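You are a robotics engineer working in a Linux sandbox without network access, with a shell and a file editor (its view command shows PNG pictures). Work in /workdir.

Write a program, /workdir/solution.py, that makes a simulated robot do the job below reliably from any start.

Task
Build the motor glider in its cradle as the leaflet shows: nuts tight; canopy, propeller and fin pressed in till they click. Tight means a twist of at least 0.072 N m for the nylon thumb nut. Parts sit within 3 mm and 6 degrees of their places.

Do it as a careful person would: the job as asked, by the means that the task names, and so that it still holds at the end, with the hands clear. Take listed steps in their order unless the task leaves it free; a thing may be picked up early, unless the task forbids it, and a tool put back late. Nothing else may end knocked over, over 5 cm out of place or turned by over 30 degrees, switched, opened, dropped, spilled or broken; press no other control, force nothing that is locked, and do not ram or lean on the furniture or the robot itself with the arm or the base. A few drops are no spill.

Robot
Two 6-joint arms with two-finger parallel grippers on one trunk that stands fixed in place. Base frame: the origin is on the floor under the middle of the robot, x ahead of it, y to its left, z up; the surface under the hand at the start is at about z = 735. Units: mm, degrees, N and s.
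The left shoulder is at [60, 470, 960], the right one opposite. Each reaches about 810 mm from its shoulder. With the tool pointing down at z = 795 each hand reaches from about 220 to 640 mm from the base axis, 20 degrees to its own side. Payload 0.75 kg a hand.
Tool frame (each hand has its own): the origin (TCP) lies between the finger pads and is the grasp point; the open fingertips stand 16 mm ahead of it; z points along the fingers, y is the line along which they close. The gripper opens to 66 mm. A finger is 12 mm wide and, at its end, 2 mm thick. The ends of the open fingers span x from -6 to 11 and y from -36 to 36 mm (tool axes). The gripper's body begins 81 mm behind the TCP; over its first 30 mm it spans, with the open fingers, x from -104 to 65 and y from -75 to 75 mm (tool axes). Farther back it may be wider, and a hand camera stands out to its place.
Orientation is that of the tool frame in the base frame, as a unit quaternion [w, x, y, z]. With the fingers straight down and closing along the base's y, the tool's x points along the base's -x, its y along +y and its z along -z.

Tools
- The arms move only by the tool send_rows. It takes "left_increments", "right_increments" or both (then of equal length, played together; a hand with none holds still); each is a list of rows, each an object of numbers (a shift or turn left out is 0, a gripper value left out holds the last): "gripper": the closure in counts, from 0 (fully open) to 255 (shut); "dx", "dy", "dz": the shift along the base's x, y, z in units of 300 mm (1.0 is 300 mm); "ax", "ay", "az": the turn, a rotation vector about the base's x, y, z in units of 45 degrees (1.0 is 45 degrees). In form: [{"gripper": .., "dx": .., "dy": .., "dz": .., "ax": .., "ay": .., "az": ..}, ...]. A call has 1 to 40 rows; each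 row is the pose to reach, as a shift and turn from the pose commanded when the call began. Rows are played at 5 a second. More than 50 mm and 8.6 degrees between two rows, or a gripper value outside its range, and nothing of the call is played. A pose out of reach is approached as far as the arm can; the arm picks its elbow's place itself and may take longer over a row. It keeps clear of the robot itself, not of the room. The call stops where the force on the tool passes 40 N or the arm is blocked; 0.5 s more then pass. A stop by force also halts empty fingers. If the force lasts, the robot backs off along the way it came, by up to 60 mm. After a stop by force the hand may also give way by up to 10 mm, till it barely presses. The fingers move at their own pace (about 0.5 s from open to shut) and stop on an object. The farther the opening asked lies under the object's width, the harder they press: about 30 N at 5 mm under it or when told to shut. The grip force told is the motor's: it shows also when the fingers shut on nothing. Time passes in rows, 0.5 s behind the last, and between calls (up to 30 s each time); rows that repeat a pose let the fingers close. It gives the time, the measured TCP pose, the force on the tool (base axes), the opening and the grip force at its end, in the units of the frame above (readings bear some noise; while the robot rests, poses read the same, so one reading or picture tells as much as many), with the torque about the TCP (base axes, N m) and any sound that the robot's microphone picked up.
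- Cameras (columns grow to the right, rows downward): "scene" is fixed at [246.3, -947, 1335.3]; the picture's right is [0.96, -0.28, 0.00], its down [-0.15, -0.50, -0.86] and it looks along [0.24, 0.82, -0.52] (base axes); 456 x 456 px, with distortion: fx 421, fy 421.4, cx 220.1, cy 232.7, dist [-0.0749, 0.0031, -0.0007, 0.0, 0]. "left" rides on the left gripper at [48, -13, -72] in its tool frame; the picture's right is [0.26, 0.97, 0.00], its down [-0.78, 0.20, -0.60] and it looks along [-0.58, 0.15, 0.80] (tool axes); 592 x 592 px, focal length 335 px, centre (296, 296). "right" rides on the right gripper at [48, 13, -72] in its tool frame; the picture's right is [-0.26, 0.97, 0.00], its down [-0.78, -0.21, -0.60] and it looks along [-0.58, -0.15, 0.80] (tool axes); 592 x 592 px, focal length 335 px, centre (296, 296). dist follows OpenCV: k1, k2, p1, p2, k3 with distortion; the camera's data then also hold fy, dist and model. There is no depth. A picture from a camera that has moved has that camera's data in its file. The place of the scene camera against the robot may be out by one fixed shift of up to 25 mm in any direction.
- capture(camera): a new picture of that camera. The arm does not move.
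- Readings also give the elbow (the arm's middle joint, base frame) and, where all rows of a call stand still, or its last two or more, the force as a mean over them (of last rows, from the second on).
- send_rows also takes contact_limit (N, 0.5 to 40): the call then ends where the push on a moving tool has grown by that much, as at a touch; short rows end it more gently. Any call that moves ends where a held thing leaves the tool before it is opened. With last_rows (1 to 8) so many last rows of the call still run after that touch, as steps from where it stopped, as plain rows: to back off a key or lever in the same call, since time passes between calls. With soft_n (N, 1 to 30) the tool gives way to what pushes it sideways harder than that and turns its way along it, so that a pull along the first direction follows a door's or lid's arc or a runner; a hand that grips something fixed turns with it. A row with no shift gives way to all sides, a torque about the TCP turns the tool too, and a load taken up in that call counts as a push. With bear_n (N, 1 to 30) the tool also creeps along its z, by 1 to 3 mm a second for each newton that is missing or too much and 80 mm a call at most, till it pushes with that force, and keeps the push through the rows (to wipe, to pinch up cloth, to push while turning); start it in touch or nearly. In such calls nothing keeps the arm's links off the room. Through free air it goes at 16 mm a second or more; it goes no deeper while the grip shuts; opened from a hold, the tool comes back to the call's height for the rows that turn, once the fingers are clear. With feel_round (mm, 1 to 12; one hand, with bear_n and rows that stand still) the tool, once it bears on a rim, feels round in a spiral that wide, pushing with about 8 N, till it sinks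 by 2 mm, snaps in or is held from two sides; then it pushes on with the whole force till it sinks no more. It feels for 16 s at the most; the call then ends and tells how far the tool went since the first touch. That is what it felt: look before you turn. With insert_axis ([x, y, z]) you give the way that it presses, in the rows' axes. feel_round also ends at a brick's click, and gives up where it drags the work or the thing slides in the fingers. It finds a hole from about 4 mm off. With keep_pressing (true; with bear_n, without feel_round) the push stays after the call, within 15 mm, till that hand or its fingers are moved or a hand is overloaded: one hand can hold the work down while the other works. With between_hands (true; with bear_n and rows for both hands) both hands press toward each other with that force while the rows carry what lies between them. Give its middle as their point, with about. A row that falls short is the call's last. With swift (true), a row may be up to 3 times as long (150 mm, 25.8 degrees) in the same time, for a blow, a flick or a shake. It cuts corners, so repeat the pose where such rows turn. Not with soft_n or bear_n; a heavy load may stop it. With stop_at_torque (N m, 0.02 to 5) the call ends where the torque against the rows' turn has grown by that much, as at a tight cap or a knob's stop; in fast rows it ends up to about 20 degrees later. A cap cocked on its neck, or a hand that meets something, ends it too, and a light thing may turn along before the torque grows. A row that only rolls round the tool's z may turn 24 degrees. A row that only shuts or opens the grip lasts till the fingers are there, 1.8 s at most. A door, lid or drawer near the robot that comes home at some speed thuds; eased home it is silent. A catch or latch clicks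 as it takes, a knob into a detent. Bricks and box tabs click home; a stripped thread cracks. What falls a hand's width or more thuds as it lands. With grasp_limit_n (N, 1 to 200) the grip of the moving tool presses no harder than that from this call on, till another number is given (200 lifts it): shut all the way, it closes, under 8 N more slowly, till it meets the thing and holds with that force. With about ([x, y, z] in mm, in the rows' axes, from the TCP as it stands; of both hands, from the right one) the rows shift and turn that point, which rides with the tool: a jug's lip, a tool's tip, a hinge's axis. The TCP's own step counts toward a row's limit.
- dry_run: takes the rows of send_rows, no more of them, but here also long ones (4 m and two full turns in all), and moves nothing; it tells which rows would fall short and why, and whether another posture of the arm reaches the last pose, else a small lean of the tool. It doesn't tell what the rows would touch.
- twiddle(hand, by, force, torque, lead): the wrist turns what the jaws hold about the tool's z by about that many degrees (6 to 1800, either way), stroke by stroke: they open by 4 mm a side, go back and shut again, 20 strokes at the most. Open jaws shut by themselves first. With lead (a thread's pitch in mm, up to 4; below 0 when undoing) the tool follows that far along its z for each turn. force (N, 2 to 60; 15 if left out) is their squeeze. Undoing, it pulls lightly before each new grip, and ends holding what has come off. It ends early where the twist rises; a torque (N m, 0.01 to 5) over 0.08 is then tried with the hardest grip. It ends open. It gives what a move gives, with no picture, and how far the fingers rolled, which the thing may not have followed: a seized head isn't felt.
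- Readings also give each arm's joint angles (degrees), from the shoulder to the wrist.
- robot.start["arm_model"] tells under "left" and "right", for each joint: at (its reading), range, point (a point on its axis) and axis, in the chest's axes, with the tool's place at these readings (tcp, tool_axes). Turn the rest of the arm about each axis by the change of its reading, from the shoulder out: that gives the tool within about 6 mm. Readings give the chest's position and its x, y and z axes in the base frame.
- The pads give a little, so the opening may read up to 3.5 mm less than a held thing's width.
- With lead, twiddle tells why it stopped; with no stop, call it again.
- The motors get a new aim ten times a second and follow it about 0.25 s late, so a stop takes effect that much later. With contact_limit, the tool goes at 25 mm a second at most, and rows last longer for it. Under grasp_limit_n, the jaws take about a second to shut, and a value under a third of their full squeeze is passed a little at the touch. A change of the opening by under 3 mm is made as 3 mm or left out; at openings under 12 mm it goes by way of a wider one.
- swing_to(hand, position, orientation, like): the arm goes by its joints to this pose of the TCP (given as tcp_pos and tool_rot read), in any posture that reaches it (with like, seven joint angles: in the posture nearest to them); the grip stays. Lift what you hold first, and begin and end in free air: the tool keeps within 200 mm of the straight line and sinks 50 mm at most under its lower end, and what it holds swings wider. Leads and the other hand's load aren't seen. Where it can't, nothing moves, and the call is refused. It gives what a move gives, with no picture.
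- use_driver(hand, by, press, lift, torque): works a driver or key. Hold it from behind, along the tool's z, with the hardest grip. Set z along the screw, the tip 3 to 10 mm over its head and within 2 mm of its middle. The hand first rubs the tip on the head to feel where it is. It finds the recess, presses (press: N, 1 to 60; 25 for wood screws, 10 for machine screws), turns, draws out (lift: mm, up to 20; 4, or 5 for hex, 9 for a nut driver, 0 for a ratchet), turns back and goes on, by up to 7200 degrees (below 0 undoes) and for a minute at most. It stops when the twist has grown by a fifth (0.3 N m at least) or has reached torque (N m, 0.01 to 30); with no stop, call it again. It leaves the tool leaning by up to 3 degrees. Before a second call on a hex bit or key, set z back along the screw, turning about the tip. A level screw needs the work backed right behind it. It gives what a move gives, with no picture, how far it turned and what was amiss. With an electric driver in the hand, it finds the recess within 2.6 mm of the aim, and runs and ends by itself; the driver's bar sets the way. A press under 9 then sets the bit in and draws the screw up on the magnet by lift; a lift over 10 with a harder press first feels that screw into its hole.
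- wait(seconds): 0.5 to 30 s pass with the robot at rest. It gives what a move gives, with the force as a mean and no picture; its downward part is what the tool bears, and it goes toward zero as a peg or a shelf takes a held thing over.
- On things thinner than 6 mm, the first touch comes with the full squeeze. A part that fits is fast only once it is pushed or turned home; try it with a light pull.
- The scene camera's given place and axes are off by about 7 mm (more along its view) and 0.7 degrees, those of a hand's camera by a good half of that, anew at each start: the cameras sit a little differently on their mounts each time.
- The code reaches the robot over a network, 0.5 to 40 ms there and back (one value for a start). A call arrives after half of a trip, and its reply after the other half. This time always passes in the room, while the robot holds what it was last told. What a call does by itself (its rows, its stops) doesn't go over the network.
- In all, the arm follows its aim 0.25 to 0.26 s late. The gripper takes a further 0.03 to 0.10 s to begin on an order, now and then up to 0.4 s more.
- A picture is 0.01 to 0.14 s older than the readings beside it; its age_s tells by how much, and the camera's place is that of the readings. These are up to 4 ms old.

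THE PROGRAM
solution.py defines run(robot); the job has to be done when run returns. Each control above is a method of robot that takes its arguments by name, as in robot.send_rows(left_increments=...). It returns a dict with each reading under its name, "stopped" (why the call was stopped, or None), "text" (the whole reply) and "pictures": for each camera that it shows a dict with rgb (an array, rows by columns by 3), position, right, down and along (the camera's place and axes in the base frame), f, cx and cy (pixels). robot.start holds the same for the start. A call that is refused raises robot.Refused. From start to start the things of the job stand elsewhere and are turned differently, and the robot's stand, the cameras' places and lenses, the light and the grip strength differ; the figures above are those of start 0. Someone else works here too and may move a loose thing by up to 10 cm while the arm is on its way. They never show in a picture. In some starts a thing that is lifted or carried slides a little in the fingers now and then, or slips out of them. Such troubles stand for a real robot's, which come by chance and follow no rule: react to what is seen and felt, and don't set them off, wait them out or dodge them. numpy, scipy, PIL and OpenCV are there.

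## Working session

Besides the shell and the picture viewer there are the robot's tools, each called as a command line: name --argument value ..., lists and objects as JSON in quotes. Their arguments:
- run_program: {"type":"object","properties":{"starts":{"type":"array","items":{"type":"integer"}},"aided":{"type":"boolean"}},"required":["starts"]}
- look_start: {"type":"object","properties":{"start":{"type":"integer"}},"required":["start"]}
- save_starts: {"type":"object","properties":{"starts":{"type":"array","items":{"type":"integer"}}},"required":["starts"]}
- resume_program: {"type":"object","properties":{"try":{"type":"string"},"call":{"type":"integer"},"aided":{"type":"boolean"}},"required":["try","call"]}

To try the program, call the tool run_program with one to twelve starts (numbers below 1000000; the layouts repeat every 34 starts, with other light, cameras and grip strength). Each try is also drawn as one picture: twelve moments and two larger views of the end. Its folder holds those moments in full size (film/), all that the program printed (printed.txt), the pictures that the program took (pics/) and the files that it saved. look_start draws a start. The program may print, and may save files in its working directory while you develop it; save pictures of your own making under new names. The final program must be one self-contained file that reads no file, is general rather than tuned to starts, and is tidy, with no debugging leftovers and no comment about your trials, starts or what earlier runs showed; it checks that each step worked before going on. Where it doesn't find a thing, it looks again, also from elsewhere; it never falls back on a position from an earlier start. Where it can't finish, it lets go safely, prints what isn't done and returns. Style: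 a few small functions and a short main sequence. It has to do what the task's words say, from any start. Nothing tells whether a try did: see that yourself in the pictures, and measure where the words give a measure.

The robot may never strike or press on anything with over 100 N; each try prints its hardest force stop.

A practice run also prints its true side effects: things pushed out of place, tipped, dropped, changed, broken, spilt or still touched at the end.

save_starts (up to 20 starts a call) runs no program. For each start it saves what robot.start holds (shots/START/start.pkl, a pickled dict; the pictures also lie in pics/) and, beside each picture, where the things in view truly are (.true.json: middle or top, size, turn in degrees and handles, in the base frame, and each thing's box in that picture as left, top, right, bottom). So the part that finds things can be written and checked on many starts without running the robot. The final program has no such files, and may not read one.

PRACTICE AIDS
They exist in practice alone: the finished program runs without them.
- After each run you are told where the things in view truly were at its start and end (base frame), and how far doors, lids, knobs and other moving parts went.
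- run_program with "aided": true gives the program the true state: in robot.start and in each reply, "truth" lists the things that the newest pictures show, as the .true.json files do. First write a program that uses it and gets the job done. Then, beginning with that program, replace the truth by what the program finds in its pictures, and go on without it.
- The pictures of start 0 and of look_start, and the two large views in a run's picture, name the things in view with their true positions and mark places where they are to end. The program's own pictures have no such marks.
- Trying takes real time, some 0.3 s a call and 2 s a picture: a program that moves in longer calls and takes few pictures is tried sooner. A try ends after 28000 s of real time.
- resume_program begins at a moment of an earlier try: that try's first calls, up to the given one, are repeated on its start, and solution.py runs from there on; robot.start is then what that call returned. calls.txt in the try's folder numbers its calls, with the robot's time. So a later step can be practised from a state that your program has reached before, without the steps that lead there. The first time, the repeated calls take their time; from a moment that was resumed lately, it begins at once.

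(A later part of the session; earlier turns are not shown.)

```bash
cd /workdir; tail -14 src/c_view.py; cat src/g_find.py
```

```text
        straight = np.abs(planes[np.arange(len(axes)), axes]) < 0.12
        pixels, along = pixels[straight], np.eye(3)[axes[straight]]
        for scale in (8, 5, 3, 2, 1, 1, 0.6, 0.6):
            rays, spots = self.rays(pixels), self.on_level(pixels, 0)
            for i, lines in enumerate(GRID):
                spots[:, i] = np.where(along[:, i], spots[:, i], lines[np.abs(spots[:, i, None] - lines).argmin(1)])
            planes = np.cross(spots - self.camera[:3, 3], along)
            gain = self.focal / norm((planes @ self.camera[:3, :3])[:, :2], axis=1) / (rays @ self.camera[:3, 2])
            miss = gain * np.sum(planes * rays, 1)
            slopes = gain[:, None] * np.c_[np.cross(rays, along), np.radians(np.cross(rays, planes))]
            weighted = slopes.T / (1 + (miss / scale) ** 2) ** 2 / 4
            self.camera = moved(self.camera, -np.linalg.solve(weighted @ slopes + inv(doubt) / 4, weighted @ miss + inv(doubt) / 4 @ between(guess, self.camera)))
        agree = np.abs(miss) < 1.2
        return weighted @ slopes + inv(doubt) / 4 if agree.sum() > 80 and agree.mean() > 0.6 else None
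from f_plan import *  #DEV


# ---------------------------------------------------------------- finding and measuring

CELLS = corners(np.arange(-225, 351, 25), np.arange(-550, 551, 25), [3])
OPEN_HAND = fingers(66)
SQUARES = 49.5 * np.array([0 * X, X, -X, Y, -Y])


def screens(bench, arm, but=None):
    """What may hide a part from an arm's camera."""
    held = [] if arm.load in (None, but) else [(arm.load.shape, arm.tool @ arm.hold)]
    return bench.things(but) + [arm.hand] + held


def looking_at(arm, target, distance, azimuth, elevation):
    """The tool's pose with its camera that far from a target, looking down on it."""
    turn = rot(azimuth * Z) @ rot((elevation + 127) * Y)
    return pose(target - distance * rot(azimuth * Z) @ rot(elevation * Y) @ X - turn @ arm.mount[:3, 3], turn)


def find_bearings(bench, arm, count):
    """Looks at the board from several sides until the arm knows where it stands, and on which of the grid's squares."""
    side, landmarks, votes = np.array([1, 1 if arm.side == 'left' else -1, 1]), bench.landmarks(), []
    for target, azimuth, elevation, gap in 2 * [((-20, 120, 0), -45, 60, 66), ((0, 300, 0), 15, 70, 30), ((20, 330, 0), -10, 50, 66),
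                                                ((-60, 40, 0), -60, 70, 66), ((-80, 250, 0), -25, 75, 66)]:
        bench.travel(arm, looking_at(arm, side * target, 300, side[1] * azimuth, elevation), gap if arm.mount_quality else 66)
        picture = arm.capture()
        arm.find_fingers(picture)
        view = arm.look(picture, landmarks)
        if arm.located:
            votes.append([view.fit(landmarks, pose(shift), spread(1, 1, 0.1, 0.1, 0.1, 0.1), [arm.hand], (4, 2))[2] for shift in SQUARES])
            note('squares', votes[-1])  #DEV
        if len(votes) >= count:
            best, second = np.argsort(np.sum(votes, 0))[:-3:-1]
            if best == 0 and np.sum(votes, 0)[best] > np.sum(votes, 0)[second] + 30:
                return
            if best != 0:
                arm.board_moved(SQUARES[best], 0.1)
                votes = []
    raise Trouble('the board is not found')


def wake(bench):
    """Calibrates both arms on the board, and notes where it stands."""
    for arm in bench.arms:
        picture = bench.robot.start['pictures'][arm.side]
        arm.find_fingers(picture)
        arm.look(picture, bench.landmarks())
    for arm in bench.arms:
        find_bearings(bench, arm, 3)
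    bench.board_home = bench.board_place()


def in_sight(bench, view, tool, points):
    """Which points a hand's camera would see past the fingers, the stands and the glider."""
    pixels, away = view.project(points), norm(points - view.camera[:3, 3], axis=1)
    seen = view.inside(pixels, 35) & (away < 420)
    for shape, frame in bench.things()[:2] + [(OPEN_HAND, tool)]:
        seen[seen] = view.depths(pixels[seen], shape, frame).min(0) > away[seen] - 12
    return seen


def outlooks(bench):
    """Poses from which a hand can look round, each with the cells that its camera has in plain sight."""
    result = []
    for arm, waist, far, lean, roll in itertools.product(bench.arms, range(-60, 61, 15), range(300, 651, 70), (-30, -10, 10), (-60, 0, 60)):
        tool = arm.ends(arm.errors)[0] @ pose(turn=waist * Z) @ pose((far, 0, -20), (180 - lean) * Y) @ pose(turn=roll * Z)
        if -170 < tool[0, 3] < 230 and abs(tool[1, 3]) < 470 and strain(arm.joints_at(tool)) < 2:
            result.append((arm, tool, in_sight(bench, View.planned(tool @ arm.mount), tool, CELLS)))
    return result


def overhang(points):
    """How far points lie beyond the board's edge."""
    return (np.abs(points[..., :2]) - BOARD_HALF).max(-1)


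def propped(part, frame):
    """A part that lies level across the board's edge, tipped over it until it meets the table."""
    middle, points = apply(frame, part.shape.middle), apply(frame, part.shape.points)
    axis = np.argmax(np.abs(middle[:2]) - BOARD_HALF)
    out = np.sign(middle[axis]) * np.eye(3)[axis]
    beyond = (points[points[:, 2] < 3] @ out).max() - BOARD_HALF[axis]
    return moved(frame, np.r_[0, 0, 0, np.degrees(np.arcsin(BOARD_THICKNESS / max(beyond, 19))) * np.cross(Z, out)], BOARD_HALF[axis] * out)


def ways_to_lie(bench, part, view, pixel):
    """Groups of frames in which a part could rest behind a pixel: on the board, the table, their edge or something else."""
    away = min(view.depths(pixel[None], *thing).min() for thing in bench.things(part)[1:])
    tops = [(view.camera[:3, 3] + away * view.rays(pixel[None])[0])[2]] if away < np.inf else []
    for level, rest in itertools.product([0, -BOARD_THICKNESS / 2, -BOARD_THICKNESS] + tops, part.rests):
        middle = view.on_level(pixel, level + apply(rest, part.shape.middle)[2])[0]
        frames = [pose((*middle[:2], level), turn * Z) @ rest for turn in range(0, 360, 15)]
        inmost = [overhang(apply(frame, part.shape.points)).min() for frame in frames]
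        if level == -BOARD_THICKNESS:
            yield [frame for frame, reach in zip(frames, inmost) if reach > -6]
        elif level == -BOARD_THICKNESS / 2:
            frames = [propped(part, pose(-level * Z) @ frame) for frame, reach in zip(frames, inmost) if reach < 0 and overhang(middle) > -4]
            yield [frame for frame in frames if apply(frame, part.shape.points)[:, 2].min() < 1 - BOARD_THICKNESS]
        elif overhang(middle) < 5:
            yield frames


def play(part, frame):
    """How far a resting part may be from where it is thought to be."""
    flat = min(angle(frame[2, :3], rest[2, :3]) for rest in part.rests) < 2 and apply(frame, part.shape.points)[:, 2].min() < 1.5
    return spread(4, 4, 0.2, 0.3, 0.3, 8) if flat and frame is not part.home else spread(4, 4, 1, 3, 3, 8)


def likelihood(part, frame):
    """A bonus for standing upright, or for having toppled away from the board."""
    middle = apply(frame, part.shape.middle)
    outward = unit(np.sign(middle[:2]) * np.maximum(np.abs(middle[:2]) - BOARD_HALF + 30, 0))
    return 0.04 * frame[2, 2] + 0.03 * frame[:2, 2] @ outward + 0.1 * (frame[2, 2] > 0.999 and overhang(middle) < -20)


def sightings(bench, arm, view, part):
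    """The patches of a view that have a part's colour and about its size, each with where it lies."""
    logs, body, others = np.log(view.rgb + 8) - arm.mat_colour, part.shape.solids[0], screens(bench, arm, part)
    hidden, sides, pulled = view.cover(others), np.ptp(body.points, axis=0), bench.board_home[0] - bench.board_distance()
    built_in = [(other.shape, bench.fuselage @ other.seat) for other in bench.parts if other.done]
    blocked = view.cover([thing for thing in others + built_in if thing[0].solids[0].tint not in (None, PALE)]) if part.vivid else hidden
    for hull in view.patches(logs @ np.array(body.tint, 'f4'), blocked, 17 if part.name == 'servo' else 3):
        patch = Patch(hull, hidden)
        spot, colour = view.on_level(patch.centre, 8)[0], np.median(logs[tuple((np.argwhere(patch.mask) + patch.corner[::-1]).T)], 0)
        colour[::2] -= colour[1]
        area = patch.mask.sum() * (apply(inv(view.camera), spot)[2] / view.focal) ** 2 / sides.prod()
        on_table = overhang(spot) < 12 or (-185 < spot[0] - pulled < 310 and abs(spot[1]) < 600)
        if on_table and 0.25 / sides.max() < area < 3 * norm(1 / sides) and np.all((colour > part.hue[0]) & (colour < part.hue[1])):
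            yield patch, spot


def recognise(bench, arm, view, part, patch, earlier=()):
    """How well a patch is explained by a part, in this view and earlier ones; the best frame for it; and whether that is certain."""
    body, others, found = part.shape.solids[0], screens(bench, arm, part), [(0, None, False)]

    def aligned(frame):
        for _ in range(2):
            overlap, _, off = patch.match(view.project(apply(frame, body.points)))
            frame = pose(np.subtract(*view.on_level(patch.centre - [off, 0 * off], apply(frame, body.middle)[2]))) @ frame
        return overlap + likelihood(part, frame), frame

    tries = [entry for frames in ways_to_lie(bench, part, view, patch.centre)
             for entry in sorted(map(aligned, frames), key=lambda entry: -entry[0])[:4 // len(part.twins) or 1]]
    for _, guess in [entry for entry in sorted(tries, key=lambda entry: -entry[0])[:20] if entry[0] > 0.6]:
        middle = apply(guess, part.shape.middle)
        frame, _, agree, expected = view.fit(part.shape, guess, play(part, guess), others, (6, 3, 2), middle)
        overlap, shown, _ = patch.match(view.project(apply(frame, body.points)))
        if overlap > 0.6 and agree > max(9, 0.4 * expected) and room(bench.obstacles(part), apply(frame, part.cloud)) > -4:
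            checks = [other.fit(part.shape, frame, spread(0.4, 0.4, 0.1, 0.1, 0.1, 0.5), bench.things(part) + [other.hand], (3, 2), middle)[2:]
                      for other in earlier if other.inside(other.project(middle), 0) and angle(middle - other.camera[:3, 3], middle - view.camera[:3, 3]) > 10]
            agreed, checked = np.sum([(0, 0)] + checks, 0)
            share, near = (agree + agreed) / (expected + checked + 5), norm(middle - view.camera[:3, 3]) < 150 + 2 * body.radius
            sure = shown > 0.75 and overlap > 0.65 and (agree > 0.7 * expected and near or share > 0.65 and agreed > 15)
            note('try', part.name, middle, frame[2, :3], overlap, shown, agree, expected, agreed, checked)  #DEV
            found.append((0.5 * overlap + share + likelihood(part, frame), frame, sure))
    return max(found, key=lambda entry: entry[0])


def spot_parts(bench, arm, view, earlier):
    """Looks in a view for the parts whose places are not known, the bigger ones first; gives the hints that want a closer look."""
    hints, passed = [], set()
    for part in sorted(bench.parts, key=lambda part: -np.prod(part.shape.high - part.shape.low)):
        if part.frame is not None or part.name in passed or (part.home is not None and measure(bench, arm, view, part, part.home)):
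            continue
        found = [(*recognise(bench, arm, view, part, patch, earlier), spot) for patch, spot in sightings(bench, arm, view, part)]
        hints += [(score, part, spot) for score, _, _, spot in found]
        _, part.frame, _, _ = max((entry for entry in found if entry[2]), key=lambda entry: entry[0], default=4 * [None])
        [note('spotted' if frame is not None and frame is part.frame else 'hint', part.name, score, apply(frame, part.shape.middle), frame[2, :3]) for score, frame, _, _ in found if score]  #DEV
        if part.frame is None:
            passed.add(part.name)
    return hints


def vantage(bench, part, spot, earlier):
    """An arm and a pose for a close look at a spot, from another side than the earlier views."""
    radius, choices = part.shape.solids[0].radius, []
    around = np.r_[ring(min(radius, 50) + 6, *spot, 8), 4 * [spot]]
    for arm, azimuth, elevation, more in itertools.product(bench.arms, range(-120, 121, 30), (45, 58, 72, 86, 100), (0, 50, 110)):
        tool = looking_at(arm, spot, 135 + 2 * min(radius, 80) + more, azimuth, elevation)
        fresh = min([25] + [angle(spot - view.camera[:3, 3], spot - apply(tool, arm.mount[:3, 3])) for view in earlier])
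        choices.append((strain(arm.joints_at(tool)) + more / 25 + abs(elevation - 58) / 20 - fresh / 8, arm, tool))
    rated = []
    for cost, arm, tool in sorted(choices, key=lambda choice: choice[0])[:40]:
        if cost < np.inf and room(bench.obstacles(), apply(tool, hand_cloud(66)[0])) > 20 and apply(tool, PINCH)[2] > 50:
            view = View.planned(tool @ arm.mount)
            rated.append((cost + 0.7 * np.sum(~in_sight(bench, view, tool, around)), arm, tool))
    return min(rated, key=lambda choice: choice[0])[1:] if rated else None


def search(bench, wanted):
    """Looks round until these parts are found, first near where they were last, and takes a close look at whatever may be one."""
    hope, wanted = np.where(overhang(CELLS) < 40, 1.0, 0.2), [part for part in wanted if part.frame is None]
    if not wanted:
        return
    for part in wanted:
        if part.lost_at is not None:
            hope += 20 * (norm((CELLS - part.lost_at)[:, :2], axis=1) < 120)
    choices, views, hints, tried, surveys = outlooks(bench), [], [], [], 0
    while any(part.frame is None for part in wanted):
        if len(views) == 36:
            raise Trouble(f"not found: {', '.join(part.name for part in wanted if part.frame is None)}")
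        missing, lying = [part.name for part in wanted if part.frame is None], bench.things()[2:]
        rated = [(score - 0.6 * sum(name == part.name and norm(spot - old) < 30 for name, old in tried), part, spot)
                 for score, part, spot in hints if part.name in missing and (not lying or room(lying, spot[None]) > 3)]
        score, part, spot = max(rated, key=lambda hint: hint[0], default=(-1, None, None))
        if score > max(1.55 - 0.3 * surveys, 0.72):
            tried.append((part.name, spot))
            place = vantage(bench, part, spot, views)
        else:
            hinted = sum(norm(CELLS - spot, axis=1) < 30 for _, _, spot in rated) > 0
            arm, tool, seen = choices.pop(np.argmax([hope * (1 + 5 * hinted) @ seen for _, _, seen in choices]))
            place, hope, surveys = (arm, tool), hope * np.where(seen, 0.1, 1), surveys + 1
        if place:
            bench.travel(*place, 66)
            views.append(place[0].look())
            hints += spot_parts(bench, place[0], views[-1], views[:-1])


def measure(bench, arm, view, part, guess):
    """Refines where a resting part is from a guess; tells whether it is there."""
    middle, others = apply(guess, part.shape.middle), screens(bench, arm, part)
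    fits = [view.fit(part.shape, guess, play(part, guess), others, (12, 6, 3, 2), middle)]
    if quality(fits[0]) < 0.75:
        turns = [turn * (guess[:3, 1] if part.home is not None else Z) for turn in range(-16, 17, 4)]
        start = view.seek(part.shape, [moved(guess, np.r_[0, 0, 0, turn], middle) for turn in turns], corners(*2 * [np.arange(-12, 13, 1.5)], [0]))
        fits.append(view.fit(part.shape, start, play(part, guess), others, (6, 3, 2), middle))
    frame, _, agree, expected = max(fits, key=quality)
    note('measure', part.name, [fit[2:] for fit in fits], between(guess, frame, middle))  #DEV
    if agree > max(15, 0.6 * expected):
        part.frame = frame
        return True
    return False


def squashed(arm):
    """The shape of the held part; foam is narrower in the grip."""
    if not arm.load.foam:
        return arm.load.shape
    return arm.load.shape.at(np.diag([*(1 + (min((arm.gap + 1) / arm.width, 1) - 1) * arm.hold[1, :3].round() ** 2), 1]))


def measure_load(bench, arm, view, doubt, turns=((0, 0, 0),)):
    """Refines how a part sits in the fingers, in which it may have made one of some turns; searches farther where it has slipped."""
    tool, part, shape = arm.tool, arm.load, squashed(arm)
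    pinch, others = apply(tool, PINCH), screens(bench, arm, part)
    guesses = [tool @ moved(arm.hold, np.r_[0, 0, 0, turn], PINCH) for turn in turns]
    fits = [max((view.fit(shape, guess, turned(doubt, tool), others, (10, 5, 3, 2), pinch) for guess in guesses), key=quality)]
    arm.hold = inv(tool) @ (guesses[0] if len(turns) == 1 else fits[0][0])
    if quality(fits[0]) < 0.75:
        frames = [tool @ moved(arm.hold, np.r_[0, 0, 0, turn * Y], PINCH) for turn in range(-24, 25, 4)]
        start = view.seek(shape, frames, corners(np.arange(-9, 10, 1.5), [0], np.arange(-6, 10, 1.5)) @ tool[:3, :3].T)
        fits.append(view.fit(shape, start, turned(spread(2, 1, 2, 2, 4, 2), tool), others, (8, 5, 3, 2), pinch))
    frame, _, agree, expected = fits[-1] if quality(fits[-1]) > max(0.6, quality(fits[0]) + 0.15) else fits[0]
    note('load', part.name, [fit[2:] for fit in fits], between(arm.hold, inv(tool) @ frame, PINCH))  #DEV
    if agree > max(12, 0.45 * expected):
        arm.hold = inv(tool) @ frame


def measure_glider(bench, arm, view, point, slid, sunk):
    """Refines where the glider lies; it has a little play in its cradle and gives under a push."""
    others = [thing for thing in screens(bench, arm) if thing[0] is not bench.glider]
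    guess = moved(FUSELAGE_HOME, bench.fuselage[1, 3] * Y)
    doubt = spread(0.7, slid, sunk, sunk / 4, 0.7, 0.2)
    fits = [view.fit(bench.glider, guess, doubt, others, (10, 5, 3, 2), point)]
    if quality(fits[0]) < 0.65:
        frames = [moved(FUSELAGE_HOME, (0, 0, 0, 0, 0, turn)) for turn in (0, -1.5, 1.5)]
        start = view.seek(bench.glider, frames, corners(np.arange(-3, 3.1), np.arange(-4, 20), np.arange(-2, 2.1)))
        fits.append(view.fit(bench.glider, start, doubt + spread(1, 1, 1, 0.3, 1, 0.5), others, (6, 3, 2), point))
    frame, _, agree, expected = fits[-1] if quality(fits[-1]) > quality(fits[0]) + 0.15 else fits[0]
    note('glider', [fit[2:] for fit in fits], between(FUSELAGE_HOME, frame, point))  #DEV
    if agree > max(20, 0.5 * expected):
        bench.fuselage = frame


def measure_seated(bench, arm, part):
    """Measures a part that has been let go at its seat; tells whether it is seen there."""
    view, middle = arm.look(), apply(part.frame, part.shape.middle)
    measure_glider(bench, arm, view, middle, 1.5, 0.3)
    seat, others = bench.fuselage @ part.seat, screens(bench, arm, part)
    guesses = [part.frame] + [pose(height * part.way) @ seat for height in (0, part.depth / 2, part.depth)]
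    snug = view.fit(part.shape, seat, spread(0.5, 0.5, 0.4, 1, 1, 1), others, (10, 5, 3, 2), middle)
    loose = max((view.fit(part.shape, guess, spread(2, 2, 2, 5, 5, 5), others, (12, 6, 3, 2), middle) for guess in guesses), key=quality)
    frame, _, agree, expected = loose if quality(loose) > quality(snug) + 0.08 else snug
    note('seated', part.name, snug[2:], loose[2:], between(seat, frame, middle))  #DEV
    if agree > max(12, 0.55 * expected):
        part.frame = frame
        return True
    return False


def inspect(bench, part, arm=None):
    """Finds out how a part lies at its seat, from where the arm is or else from other sides."""
    spot, views = apply(part.frame, part.shape.middle), []
    if arm and measure_seated(bench, arm, part):
        return
    for attempt in range(2):
        if place := vantage(bench, part, spot, views):
            bench.travel(*place, 66)
            if measure_seated(bench, place[0], part):
                return
            views.append(View.planned(place[1] @ place[0].mount))
    part.lose(spot)
    raise Trouble(f'the {part.name} is not seen in its seat')


def misfit(bench, part):
    """How far a part is out of its seat, beside it and turned from it."""
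    if part.frame is None:
        return np.full(3, np.inf)
    seat = bench.fuselage @ part.seat
    miss = min((between(seat, part.frame @ twin, apply(seat, part.shape.middle)) for twin in part.twins), key=lambda miss: norm(miss[3:]))
    out = miss[:3] @ part.way
    return np.array([out, norm(miss[:3] - out * part.way), norm(miss[3:5] if len(part.twins) > 2 else miss[3:])])


def entered(bench, part):
    """Whether a part is at least part way in its seat."""
    return np.all(misfit(bench, part) < (part.thread + max(part.depth - 3, 2), 2.5, 8 + 2 * part.thread))


def is_home(bench, part):
    return part.clicked if part.clicks else np.all(misfit(bench, part) < (1.5, 2.2, 5))
```

```bash
cd /workdir; cat src/h_job.py
```

```text
from g_find import *  #DEV


# ---------------------------------------------------------------- taking and putting down

def rehearse(arm, goal, straight, way=Z):
    """Practises an approach short of its end, until the hand arrives on the mark."""
    for attempt in range(4):
        arm.close_in(goal, straight, way)
        miss = arm.miss(goal, apply(goal, PINCH))
        note('rehearsed', miss)  #DEV
        if norm(miss[:3]) < 2.5:
            break


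def arrive(arm, goal, straight, way=Z):
    """Comes to a pose, again if the hand ends off the mark."""
    for attempt in range(6):
        arm.close_in(goal, straight, way)
        miss = arm.miss(goal, apply(goal, PINCH))
        note('arrived', miss, arm.force)  #DEV
        if norm(miss[:3]) < 1.6 + 0.4 * attempt:
            return
    raise Trouble('the hand does not get there')


def pick(bench, arm, part, grip, hold):
    """Takes a part off the table with the tool at a pose in the part's frame; it ends in the grip of that number."""
    width = part.widths[grip]
    pinch, points = apply(part.frame @ hold, PINCH), apply(part.frame, part.cloud)
    rise = points[norm((points - pinch)[:, :2], axis=1) < 45, 2].max() - pinch[2] + 6
    bench.travel(arm, pose((rise + 10) * Z) @ part.frame @ hold @ pose(-25 * Z), bench.opening(part, part.frame, hold, width))
    for rehearsed in (False, True):
        if not measure(bench, arm, arm.look(), part, part.frame):
            part.lose(pinch)
            raise Trouble(f'the {part.name} is not where it was')
        if norm(apply(part.frame @ hold, PINCH) - pinch) > 6 and not bench.opening(part, part.frame, hold, width):
            raise Trouble(f'the {part.name} needs another grip')
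        if not rehearsed:
            rehearse(arm, pose((rise + 2) * Z) @ part.frame @ hold, rise)
    arrive(arm, part.frame @ hold, rise)
    arm.grip(0, part.squeeze)
    arm.step([np.zeros(6)] * 2)
    arm.load, arm.hold, arm.width = part, inv(arm.tool) @ part.frame, width
    part.source = part.frame if pinch[2] < 45 else part.source
    note('gripped', arm.gap, arm.squeeze, width, between(hold, inv(arm.hold))[:3], arm.force)  #DEV
    if not arm.holds():
        raise Trouble(f'the {part.name} was missed')
    arm.hold[1, 3] -= apply(arm.hold @ hold, PINCH)[1]
    skew = rotvec(inv(part.grips[grip]) @ hold)
    measure_load(bench, arm, arm.look(), spread(2, 1, 1, 2, 1, 3), np.linspace(skew, 0 * skew, 1 + round(norm(skew) / 6)))
    arm.glide(pose((part.depth + 15) * Z) @ arm.tool)


def release(bench, arm):
    """Opens the fingers and draws them clear."""
    part = arm.load
    part.frame, arm.load = arm.tool @ arm.hold, None
    arm.grip(bench.opening(part, part.frame, inv(arm.hold), arm.width) or arm.width + 7)
    arm.glide(pose(35 * Z) @ arm.tool)


def look_at_load(bench, arm, doubt):
    view = arm.look()
    if not arm.holds():
        raise Trouble(f'the {arm.load.name} has slipped out')
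    measure_load(bench, arm, view, doubt)
    return view


def put_down(bench, arm, frame):
    """Sets the held part down on the board."""
    bench.travel(arm, pose(40 * Z) @ frame @ inv(arm.hold))
    look_at_load(bench, arm, spread(0.7, 0.3, 0.7, 0.3, 1, 0.3))
    goal = frame @ inv(arm.hold)
    rehearse(arm, pose(12 * Z) @ goal, 12)
    arm.close_in(pose(-Z) @ goal, 12)
    arm.push(goal, -Z, frame[:3, 3], 2)
    arm.relax()
    part = arm.load
    release(bench, arm)
    part.frame = moved(frame, (part.frame - frame)[:3, 3] * (1, 1, 0))


# ---------------------------------------------------------------- seating

def seat_at(bench, part, height):
    return bench.fuselage @ pose(part.way * (part.thread + height)) @ part.seat


def holding(bench, arm, height):
    """The tool's pose with the held part that far out of its seat."""
    return seat_at(bench, arm.load, height) @ inv(arm.hold)


def offset(bench, arm):
    """How far the held part is out of its seat, and how far beside it."""
    shift = between(seat_at(bench, arm.load, 0), arm.tool @ arm.hold)[:3]
    return shift @ arm.load.way, shift - shift @ arm.load.way * arm.load.way


def check_load(bench, arm, slid, sunk):
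    """Measures the held part and the glider from where the hand is."""
    view = look_at_load(bench, arm, spread(0.7, 0.3, 0.7, 0.5, 2, 0.3))
    measure_glider(bench, arm, view, seat_at(bench, arm.load, arm.load.depth)[:3, 3], slid, sunk)
    note('offset', *offset(bench, arm), rotvec(arm.tool @ arm.hold @ inv(seat_at(bench, arm.load, 0))))  #DEV


def peephole(bench, arm):
    """A pose near the seat in which the held part hides little of it."""
    part, mouth, choices = arm.load, seat_at(bench, arm.load, arm.load.depth)[:3, 3], []
    for shift in ((0, 0, 25), (-30, 0, 25), (30, 0, 25), (0, -45, 30), (0, 45, 30), (0, 70, 25), (-65, 0, 25), (65, 0, 25)):
        tool = pose(shift) @ holding(bench, arm, part.depth + 5)
        view = View.planned(tool @ arm.mount)
        points, tangents, _ = view.samples(bench.glider, bench.fuselage, [(part.shape, tool @ arm.hold), (fingers(arm.gap), tool)])
        weights = 1 / (1 + (norm(apply(bench.fuselage, points) - mouth, axis=1) / 60) ** 2)
        free = room(bench.obstacles(), apply(tool @ arm.hold, part.cloud)) > 10
        choices.append((min(*(weights @ tangents[:, :2] ** 2), 12) - norm(shift) / 15 + 100 * free - min(strain(arm.joints_at(tool)), 50), tool))
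    return max(choices, key=lambda choice: choice[0])[1]


def hover(bench, arm):
    """Measures the seat, and brings the held part in front of it."""
    part = arm.load
    bench.travel(arm, peephole(bench, arm))
    check_load(bench, arm, 3, 0.3)
    tool = holding(bench, arm, 0)
    if room(bench.obstacles(), apply(tool, hand_cloud(arm.gap)[0])) < -2 or strain(arm.joints_at(tool), 6) == np.inf:
        raise Trouble(f'the {part.name} sits badly in the fingers')
    rehearse(arm, holding(bench, arm, part.depth + 7), 12, part.way)
    check_load(bench, arm, 0.3, 0.3)


def enter(bench, arm):
    """Offers the held part to its seat a few times; tells whether it went in instead of meeting the rim."""
    part, allowance = arm.load, np.zeros(3)
    height = part.depth - 7
    for attempt in range(6):
        arm.close_in(pose(allowance) @ holding(bench, arm, height), 12 - allowance @ part.way, part.way)
        out, aside = offset(bench, arm)
        note('peck', out - height, aside, arm.force)  #DEV
        allowance = 0.4 * aside + (out - height) * part.way
        if out < height + 3 or attempt == 2:
            check_load(bench, arm, 1, 2)
            if offset(bench, arm)[0] < height + 3.5:
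                return True
    return False


def poise(bench, arm):
    """Brings the held part exactly over its seat, to drop in when it is let go; tells whether it is there."""
    part, allowance = arm.load, np.zeros(3)
    for attempt in range(14):
        arm.close_in(pose(allowance) @ holding(bench, arm, part.depth + 0.5), 8)
        out, aside = offset(bench, arm)
        note('poise', out, aside, arm.force)  #DEV
        allowance = 0.4 * aside
        if norm(aside) < 0.5 + attempt / 25 and out < part.depth + 2:
            return True
    return False


def press(bench, arm):
    """Pushes the held part home, lightly or harder and harder until it clicks; tells whether it got there."""
    part, allowance = arm.load, np.zeros(3)
    for force in np.arange(3, 11 if part.name == 'canopy' else 27, 2.5) if part.clicks else [2]:
        arm.push(pose(allowance) @ holding(bench, arm, 0), -force * part.way, seat_at(bench, part, 0)[:3, 3], 2)
        out, aside = offset(bench, arm)
        allowance -= 0.7 * aside
        note('push', force, out, aside, arm.force)  #DEV
        if part.clicked or norm(aside) > 5:
            break
    arm.relax()
    return part.clicked or (part.way @ Z and out < 2.5)


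def fingertip(point, lean, azimuth=0):
    """The pose of the shut fingers at a point, leaning away from the robot."""
    turn = rot(azimuth * Z) @ rot((180 - lean) * Y)
    return pose(point - turn @ PINCH, turn)


def touch(bench, arm, tool):
    """Brings the shut fingers down to a pose."""
    bench.travel(arm, pose(40 * Z) @ tool, 0)
    arm.look()
    rehearse(arm, pose(15 * Z) @ tool, 10)
    arm.close_in(tool, 15)


def handiest(bench, point):
    """The arm that comes down on a point most upright, and its pose there."""
    choices = []
    for arm, lean, skew in itertools.product(bench.arms, range(0, 36, 2), (0, -25, 25)):
        tool = fingertip(point, lean, arm.joints_at(fingertip(point, 0))[0] + skew)
        choices.append((lean + abs(skew) / 5 + 2 * strain(arm.joints_at(pose(20 * Z) @ tool)), arm, tool))
    return min(choices, key=lambda choice: choice[0])[1:]


def tamp(bench, part):
    """Presses on top of a part that lies in its seat, until it clicks if it is one that does; gives the arm."""
    crown = apply(seat_at(bench, part, 0), part.crown)
    arm, tool = handiest(bench, crown)
    touch(bench, arm, pose(Z) @ tool)
    for force in np.arange(5, 27, 3) if part.clicks else [4]:
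        arm.push(tool, -force * Z, crown, 2)
        part.clicked |= arm.clicked
        note('tamp', force, arm.miss(tool, crown)[:3], arm.force)  #DEV
        if arm.clicked or norm(arm.miss(tool, crown)[:2]) > 6:
            break
    withdraw(arm)
    arm.grip(66)
    return arm


def withdraw(arm):
    arm.relax()
    arm.glide(pose(40 * Z) @ arm.tool)


# ---------------------------------------------------------------- the board

HANDY, NEAREST, LONGEST_PULL = 430, 385, 150
MIDDLE_POST = [((-13, 0, 38), 20, 40)]
END_HOLDERS = [((-10, 379, 3), 20, 10), ((-13, 145, 38), 20, 40)], [((-25, -285, 3), 32, 10), ((96, -385, 3), 30, 20)]


def take_hold(bench, arm, handles):
    """Grips the first free one of some fixtures of the board, each a point with a width and a lean; tells whether it has."""
    for point, width, lean in handles:
        tool, (cloud, slack) = fingertip(np.array(point), lean), hand_cloud(width + 20)
        way = -tool[:3, 2]
        if room(bench.obstacles()[1:], apply(tool, cloud), slack) > 1:
            bench.travel(arm, pose(50 * way + 15 * Z) @ tool, width + 20)
            arm.look()
            rehearse(arm, pose(25 * way) @ tool, 12, way)
            arrive(arm, tool, 25, way)
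            arm.grip(0)
            note('handle', arm.side, arm.gap, arm.miss(tool, point))  #DEV
            if abs(arm.gap - width) < 4:
                return True
            arm.glide(pose(45 * way) @ arm.tool, width + 20)
    return False


def haul(bench, arms, stroke, force):
    """Slides the board with the hands that hold it, each giving that force along x, and finds it again."""
    starts, rows = [arm.tool for arm in arms], {}
    shares = (1 - np.cos(np.pi * np.clip(np.arange(-4, 36) / 28, 0, 1))) / 2
    efforts = np.interp(np.arange(40), (-1, 4, 32, 37), (0, force, force, 0))
    for arm, start in zip(arms, starts):
        path = [pose(share * stroke) @ start for share in shares]
        aims = [arm.pushing(tool, effort * X, apply(tool, PINCH)) for tool, effort in zip(path, efforts)]
        rows[arm.side + '_increments'] = as_rows([between(tool_for(arm.joints), tool_for(aim)) for aim in aims])
    reply = bench.robot.send_rows(**rows)
    for arm in arms:
        arm.read(reply)
    shift = np.mean([(arm.tool - start)[:3, 3] for arm, start in zip(arms, starts)], 0) * (1, 1, 0)
    note('stroke', [between(start, arm.tool) for arm, start in zip(arms, starts)], arms[0].force)  #DEV
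    for arm in bench.arms:
        arm.board_moved(shift)
    for arm in arms:
        arm.grip(arm.gap + 20)
        arm.glide(pose(-45 * arm.tool[:3, 2] + 10 * Z) @ arm.tool)
    for part in bench.parts:
        if part.frame is not None and apply(part.frame, part.cloud)[:, 2].min() < -3:
            part.lose(part.frame[:3, 3] - shift)
    for arm in bench.arms:
        find_bearings(bench, arm, 1)
    note('board', [arm.board[:3, 3] for arm in bench.arms], [heading(arm.board) for arm in bench.arms])  #DEV


def draw_board(bench, distance):
    """Draws the board nearer by the cradle's middle post; tells whether it has come."""
    arm, before = max(bench.arms, key=lambda arm: arm.joints_at(fingertip(MIDDLE_POST[0][0], 40))[2]), bench.board_distance()
    for attempt in range(3):
        if bench.board_distance() > distance + 16 + 18 * (distance == HANDY) and take_hold(bench, arm, MIDDLE_POST):
            haul(bench, [arm], (distance - bench.board_distance()) * (X - 0.1 * np.sign(arm.shoulder[1]) * Y), -11)
    return bench.board_distance() < before - 8


def return_board(bench):
    """Pushes the board back to where it stood, by the holders near its ends."""
    for attempt in range(3):
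        stroke = (bench.board_home - bench.board_place()) * (1, 1, 0)
        if norm(stroke) < 20:
            return
        for arm in bench.arms:
            bench.park(arm)
        arms = [arm for arm, handles in zip(bench.arms, END_HOLDERS) if take_hold(bench, arm, handles)]
        if arms:
            haul(bench, arms, stroke, 12 * unit(stroke)[0] / len(arms))
    raise Trouble('the board is not back in its place')


def hold_board(bench, arm):
    """Presses the board down with the shut fingers, so that it stays put under a push from the side."""
    cloud, slack = hand_cloud(0)
    tools = [fingertip(point, lean) for point in corners(np.arange(-30, 91, 15), np.arange(-390, -239, 15), [0]) for lean in (0, 10, 20)]
    for tool in sorted(tools, key=lambda tool: strain(arm.joints_at(tool)) + 5 * tool[2, 2]):
        if room(bench.things(), apply(tool, cloud), slack) > 15:
            touch(bench, arm, tool)
            arm.push(tool, -25 * Z, apply(tool, PINCH))
            return


# ---------------------------------------------------------------- the nuts

def roll(arm, turns, gaps):
    """Opens the fingers and rolls the wrist through some angles, with a gap for each; gives the reason of a stop."""
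    turns = np.r_[np.linspace(arm.joints[5], turns[0], 4), turns] - arm.joints[5]
    return arm.rows(np.outer(turns, np.r_[0, 0, 0, tool_for(arm.joints)[:3, 2]]), 4 * [22] + gaps)


def straddle(bench, nut, height):
    """Brings the open fingertips of the handier arm down round a nut on its stud; gives that arm."""
    arm, tool = handiest(bench, seat_at(bench, nut, height)[:3, 3])
    tool = inv(bench.fuselage) @ tool @ pose(1.2 * X)
    bench.travel(arm, pose(30 * Z) @ bench.fuselage @ tool, 24)
    inspect(bench, nut, arm)
    if not entered(bench, nut):
        raise Trouble('the nut is not on its stud')
    rehearse(arm, pose(14 * Z) @ bench.fuselage @ tool, 12)
    arrive(arm, bench.fuselage @ tool, 14)
    return arm


def unstraddle(arm, middle):
    roll(arm, [middle], [24])
    arm.glide(pose(35 * Z) @ arm.tool)


def resists(arm, middle):
    """Twists the nut firmly, and tells whether it holds out against that."""
    roll(arm, 2 * [middle - 20], 2 * [10.5])
    stopped = arm.rows(np.outer(np.arange(5, 41, 5), np.r_[0, 0, 0, tool_for(arm.joints)[:3, 2]]), 10.5, stop_at_torque=0.09)
    note('twist', stopped, arm.joints[5] - middle, -arm.moment @ tool_for(arm.joints)[:3, 2], arm.gap, arm.squeeze)  #DEV
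    return 'torque' in stopped and 12.5 < arm.gap < 19


def run_down(bench, nut):
    """Spins a nut down its stud with light strokes of the wrist; tells whether it has come to a stop."""
    arm, stalled, stroke = straddle(bench, nut, 5), False, np.linspace(-34, 34, 4)
    middle, batches = arm.joints[5], misfit(bench, nut)[0] / 0.5
    for batch in range(int(max(batches, 0)) + 6):
        if batch > batches - 1 and (stalled := resists(arm, middle)):
            break
        stopped = roll(arm, middle + np.tile(np.r_[-stroke, stroke], 5)[4:], (5 * (4 * [22] + 4 * [13]))[4:])
        note('strokes', arm.gap, arm.squeeze, apply(arm.tool, PINCH), arm.force)  #DEV
        if not 13.5 < arm.gap < 23 or (stopped and 'left the tool' not in stopped):
            break
    unstraddle(arm, middle)
    return stalled


def tighten(bench, nut):
    """Runs a nut down until it stops, and makes sure with a fresh grip that it is tight and lies on the wing."""
    for attempt in range(4):
        if run_down(bench, nut):
            arm = straddle(bench, nut, 0)
            middle = arm.joints[5]
            tight = resists(arm, middle)
            unstraddle(arm, middle)
            inspect(bench, nut, arm)
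            if tight and is_home(bench, nut):
                return
    raise Trouble('the nut does not get tight')
```

```bash
cd /workdir; cat src/i_main.py; cat dev/harness.py dev/x14.py dev/x15.py
```

```text
from h_job import *  #DEV


# ---------------------------------------------------------------- the job

def plan_carry(bench, part, aside):
    """Finds a part and a way to carry it; draws the board nearer if there is none."""
    while True:
        search(bench, [part])
        if plan := bench.plan(part, aside):
            return plan
        nearer = max(bench.board_distance() - 45, NEAREST, bench.board_home[0] - LONGEST_PULL)
        if nearer > bench.board_distance() - 16 or not draw_board(bench, nearer):
            part.lose(part.frame[:3, 3])
            raise Trouble(f'the {part.name} cannot be reached')


def carry(bench, part, aside=False):
    """Picks a part up. Gives the arm if its grip suits the seat; else puts the part where it can be taken better."""
    arm, grip, part.frame, take, goal, last = plan_carry(bench, part, aside)
    note('PLAN', part.name, arm.side, grip, last, angle((part.frame @ take)[:3, 2], -Z), angle((goal @ part.grips[grip])[:3, 2], -Z), goal[:3, 3])  #DEV
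    pick(bench, arm, part, grip, take)
    if last and not aside:
        part.seat = pose(part.seat[:3, 3], (inv(bench.fuselage) @ goal)[:3, :3])
        return arm
    put_down(bench, arm, goal)
    return None


def keep_in_reach(bench, nut):
    """Moves a nut aside if the wing would be in the way of taking it."""
    for attempt in range(3):
        search(bench, [nut])
        if not bench.stays_in_reach(nut):
            carry(bench, nut, True)


def seat(bench, part):
    """Fetches a part, puts it in its seat, lets go and looks how it lies."""
    arm = next(filter(None, (carry(bench, part) for _ in range(4))), None)
    if arm is None:
        raise Trouble(f'no good grip on the {part.name}')
    other = bench.arms[arm is bench.arms[0]]
    if part.way @ Z == 0:
        hold_board(bench, other)
    for attempt in range(3):
        hover(bench, arm)
        note('CP', 'over%d' % bench.parts.index(part))  #DEV
        if poise(bench, arm) if part.drops else enter(bench, arm) and press(bench, arm):
            break
        arm.glide(pose((part.depth + 10) * part.way) @ arm.tool)
    else:
        raise Trouble(f'the {part.name} does not go in')
    release(bench, arm)
    if other.aim is not None:
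        withdraw(other)
    if not part.clicked:
        inspect(bench, part, arm)


def install(bench, part):
    """Builds one part in, and makes sure of it."""
    if not is_home(bench, part) and not (part.thread and entered(bench, part)):
        seat(bench, part)
    if part.thread and entered(bench, part):
        note('CP', 'on%d' % bench.parts.index(part))  #DEV
        tighten(bench, part)
    elif entered(bench, part) and not is_home(bench, part):
        inspect(bench, part, tamp(bench, part))
    if not is_home(bench, part):
        raise Trouble(f'the {part.name} does not sit right')
    bench.set_done(part, True)
    note('CP', 'done%d' % bench.parts.index(part))  #DEV


def recover(bench):
    """Gets both hands empty and clear after something has gone wrong."""
    for arm in sorted(bench.arms, key=lambda arm: arm.load is not None):
        arm.relax()
        part, pinch = arm.load, apply(arm.tool, PINCH)
        if part is not None and part.clicked:
            release(bench, arm)
        elif part is not None and arm.holds():
            arm.glide(pose((part.depth + 10) * part.way + 10 * Z) @ arm.tool)
            put_down(bench, arm, part.source)
        elif part is not None or pinch[2] < 130:
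            arm.load = None
            arm.grip(min(max(arm.gap, arm.width if part else 0) + 8, 66))
            arm.glide(pose(45 * Z) @ arm.tool)
            if part is not None:
                part.frame = seat_at(bench, part, 0)
                if norm((pinch - part.frame[:3, 3])[:2]) < part.shape.solids[0].radius + 8:
                    inspect(bench, part)
                else:
                    part.lose(pinch)


def persist(bench, tries, task, *arguments):
    """Does a task, again after each mishap; tells whether it got done."""
    for attempt in range(tries):
        try:
            if bench.upset:
                recover(bench)
            bench.upset = False
            task(bench, *arguments)
            return True
        except Exception as trouble:
            print(f'{task.__name__}: {trouble}')
            note('TROUBLE', task.__name__, trouble if isinstance(trouble, Trouble) else __import__('traceback').format_exc())  #DEV
            bench.upset = True
    return False


def build(bench):
    """Builds the parts in, in the leaflet's order, as far as that works."""
    for part in [part for part in bench.parts if not part.done]:
        if part.name == 'propeller':
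            for nut in bench.parts[-2:]:
                persist(bench, 3, keep_in_reach, nut)
        if not persist(bench, 8, install, part):
            return


def park_both(bench):
    for arm in bench.arms:
        bench.park(arm)


def run(robot):
    bench = Bench(robot)
    if persist(bench, 3, wake):
        persist(bench, 3, draw_board, HANDY)
        note('CP', 'pulled')  #DEV
        persist(bench, 1, search, bench.parts)
        note('CP', 'found')  #DEV
        build(bench)
        if not persist(bench, 3, return_board):
            print('Not done: putting the board back')
    persist(bench, 3, park_both)
    missing = [part.name for part in bench.parts if not part.done]
    print(f"Not done: {', '.join(missing)}" if missing else 'The glider is built.')
import sys,os,pickle,time,re
sys.path[:0]=['/workdir/src','/workdir/dev']
import numpy as np
np.set_printoptions(precision=2,suppress=True,linewidth=200)
import a_geom,d_arm,f_plan
from a_geom import *
S=dict(n=0,t=0,truth={},views=0,bench=None,tag='')
def fmt(a): return '%.2f'%a if isinstance(a,(float,np.floating)) else re.sub(r'\s+',' ',str(a))
def say(*a):
    if a[0]=='CP': return checkpoint(a[1])
    with open('log.txt','a') as f: f.write('%d %.0fs v%d '%(S['n'],S['t'],S['views']-1)+' '.join(map(fmt,a))+'\n')
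    if a[0]=='TROUBLE' and 'Traceback' in str(a[-1]): print(a[-1]);checkpoint('crash');raise Stop()
a_geom.HOOKS[:]=[say]
class Stop(BaseException): pass
class Logged:
    def __init__(s,r): s.r=r;s.start=r.start;s.Refused=r.Refused;s.keep(r.start)
    def keep(s,r):
        for t in r.get('truth') or []:
            old=[u for u in S['truth'].get(t['name'],[]) if norm(np.subtract(u['centre'],t['centre']))>15]
            S['truth'][t['name']]=([t]+old)[:2 if 'nut' in t['name'] or 'servo' in t['name'] else 1]
    def __getattr__(s,name):
        def call(**k):
            if S['t']>S.get('limit',1e9) or os.path.exists('/workdir/STOP') or os.path.exists('STOP'): raise Stop()
            r=getattr(s.r,name)(**k);S['n']+=1;S['t']=r.get('time',S['t']);s.keep(r)
            extra={a:b for a,b in r.items() if not a.startswith(('left','right','chest','time','text','stopped','pictures','truth','stops so','taken'))}
            if r.get('stopped') or extra: say('!!',r.get('stopped') or '',extra)
            if name!='capture':
                with open('calls.pkl','ab') as f: pickle.dump((S['n'],name,k,{a:b for a,b in r.items() if a not in('pictures','truth')}),f)
            return r
        return call
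if not hasattr(d_arm.Arm,'look0'):
    d_arm.Arm.look0=d_arm.Arm.look
if not hasattr(d_arm.Arm,'calibrate0'): d_arm.Arm.calibrate0=d_arm.Arm.calibrate
def calibrate(self,camera,doubt):
    new=between(self.camera_at(self.errors),camera);self.calibrate0(camera,doubt);say('look',self.side[0],'new',new,'res',between(self.camera_at(self.errors),camera))
d_arm.Arm.calibrate=calibrate
def look(self,picture=None,landmarks=None):
    picture=picture or self.capture();v=self.look0(picture,landmarks);B=S['bench']
    if not self.located: say('look',self.side[0],'no grid')
    dump(B,'v%03d.pkl'%S['views'],dict(pic=picture,camera=v.camera,side=self.side,truth=dict(S['truth'])));S['views']+=1
    return v
d_arm.Arm.look=look
def state(B):
    return dict(fuselage=B.fuselage,parts=[{k:v for k,v in p.__dict__.items() if k in('frame','done','seat','lost_at','source','clicked')} for p in B.parts],
      arms=[{k:(B.parts.index(v) if k=='load' and v is not None else v) for k,v in a.__dict__.items() if k!='robot'} for a in B.arms],extra={k:v for k,v in B.__dict__.items() if k not in('arms','parts','fuselage','robot','glider')})
def dump(B,name,more={}):
    pickle.dump(dict(state=state(B),n=S['n'],**more),open(name,'wb'))
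def restore(st,robot=None):
    B=f_plan.Bench.__new__(f_plan.Bench);B.parts=f_plan.kit();B.fuselage=st['fuselage'];B.upset=False;B.arms=[];B.__dict__.update(st.get('extra',{}))
    for p,d in zip(B.parts,st['parts']): p.__dict__.update({k:v for k,v in d.items() if k!='seat' or 'seat2' in st.get('extra',{})})
    for d in st['arms']:
        a=d_arm.Arm.__new__(d_arm.Arm);a.aim=None;a.mount_quality=1;a.__dict__.update(d);a.robot=robot
        if a.load is not None: a.load=B.parts[a.load]
        if len(a.errors)==18:
            a.errors=np.r_[a.errors,np.zeros(6)];P=np.zeros((24,24));P[:18,:18]=a.error_doubt*4;P[18:,18:]=d_arm.SCATTER;a.error_doubt=P;a.looked_from=a.joints;a.ready=a.located=True
        B.arms.append(a)
    B.robot=robot;B.glider=f_plan.assembled([p for p in B.parts if p.done])
    return B
def checkpoint(name): say('CHECKPOINT',name,S['n']);dump(S['bench'],'cp_%s.pkl'%name)
def begin(robot,resume=None,n=None):
    R=Logged(robot)
    if resume:
        d=pickle.load(open(resume,'rb'));B=restore(d['state'],R);S['n']=n or d['n']
        for a in B.arms:
            if a.side+'_tcp_pos' in robot.start: a.read(robot.start)
    else: B=f_plan.Bench(R)
    B.seat2=1;S['bench']=B;return R,B
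def board():
    t=S['truth']['blue project board'][0];return pose((*t['centre'][:2],747),(0,0,(t['yaw']+180)%180-90))
def from_truth(B,only=None):
    b=inv(board())
    for name in('battery','receiver','servo','canopy','nut'):
        P=[p for p in B.parts if p.name==name and not p.done and (only is None or p is only)];T=[t for n,l in S['truth'].items() if name in n for t in l if t['centre'][2]<790]
        for p,t in zip(P,T): p.frame=b@pose((*t['centre'][:2],t['foot_top_z'][0]),(0,0,t['yaw']+90))
def truth(name):
    b=inv(board());return [(apply(b,t['centre']),t['yaw']+90+heading(b),t['tilt'],np.array(t['foot_top_z'])-747) for n,l in S['truth'].items() if name in n for t in l]
def start_no(): return int(os.getcwd().split('start')[-1])
from harness import *
import i_main
def run(robot):
    R,B=begin(robot);S['limit']=1900;t0=time.time()
    i_main.Bench=lambda robot:B
    try: i_main.run(R)
    except Stop: say('STOPPED');print('STOPPED', [p.name for p in B.parts if not p.done])
    print('cpu %.0f real %.0f sim %.0f'%(time.process_time(),time.time()-t0,S['t']))
from harness import *
import i_main
from i_main import *
from tp import rel
def run(robot):
    R,B=begin(robot);S['limit']=300;k=start_no()%4
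    try:
        wake(B);draw_board(B,HANDY)
        p=B.parts[6];p.squeeze=(200,200,7,4)[k]
        arm=carry(B,p)
        hover(B,arm)
        if k==0:
            for g in (42,48,52,55,56.5):
                arm.step([np.zeros(6)]*4,np.linspace(arm.gap,g,4));say('open',g,arm.gap,arm.squeeze)
        if k==1:
            for f in (20,12,7,4):
                arm.step([np.zeros(6)]*4,0,grasp_limit_n=f);say('limit',f,arm.gap,arm.squeeze)
        check_load(B,arm,.3,.3);say('T0',arm.gap,arm.squeeze,rel(S['truth'],'tailpl'))
        say('poised',poise(B,arm),arm.gap,arm.squeeze)
        say('CP','poised')
        g=arm.gap;part=p;part.frame,arm.load=arm.tool@arm.hold,None
        arm.step([np.zeros(6)]*12,np.linspace(g,63,12))
        arm.look();say('T1',arm.gap,rel(S['truth'],'tailpl'))
        arm.glide(pose(35*Z)@arm.tool,66)
        inspect(B,p,arm);say('T2',misfit(B,p),rel(S['truth'],'tailpl'))
    except (Stop,Trouble) as e: say('STOPPED',e)
```

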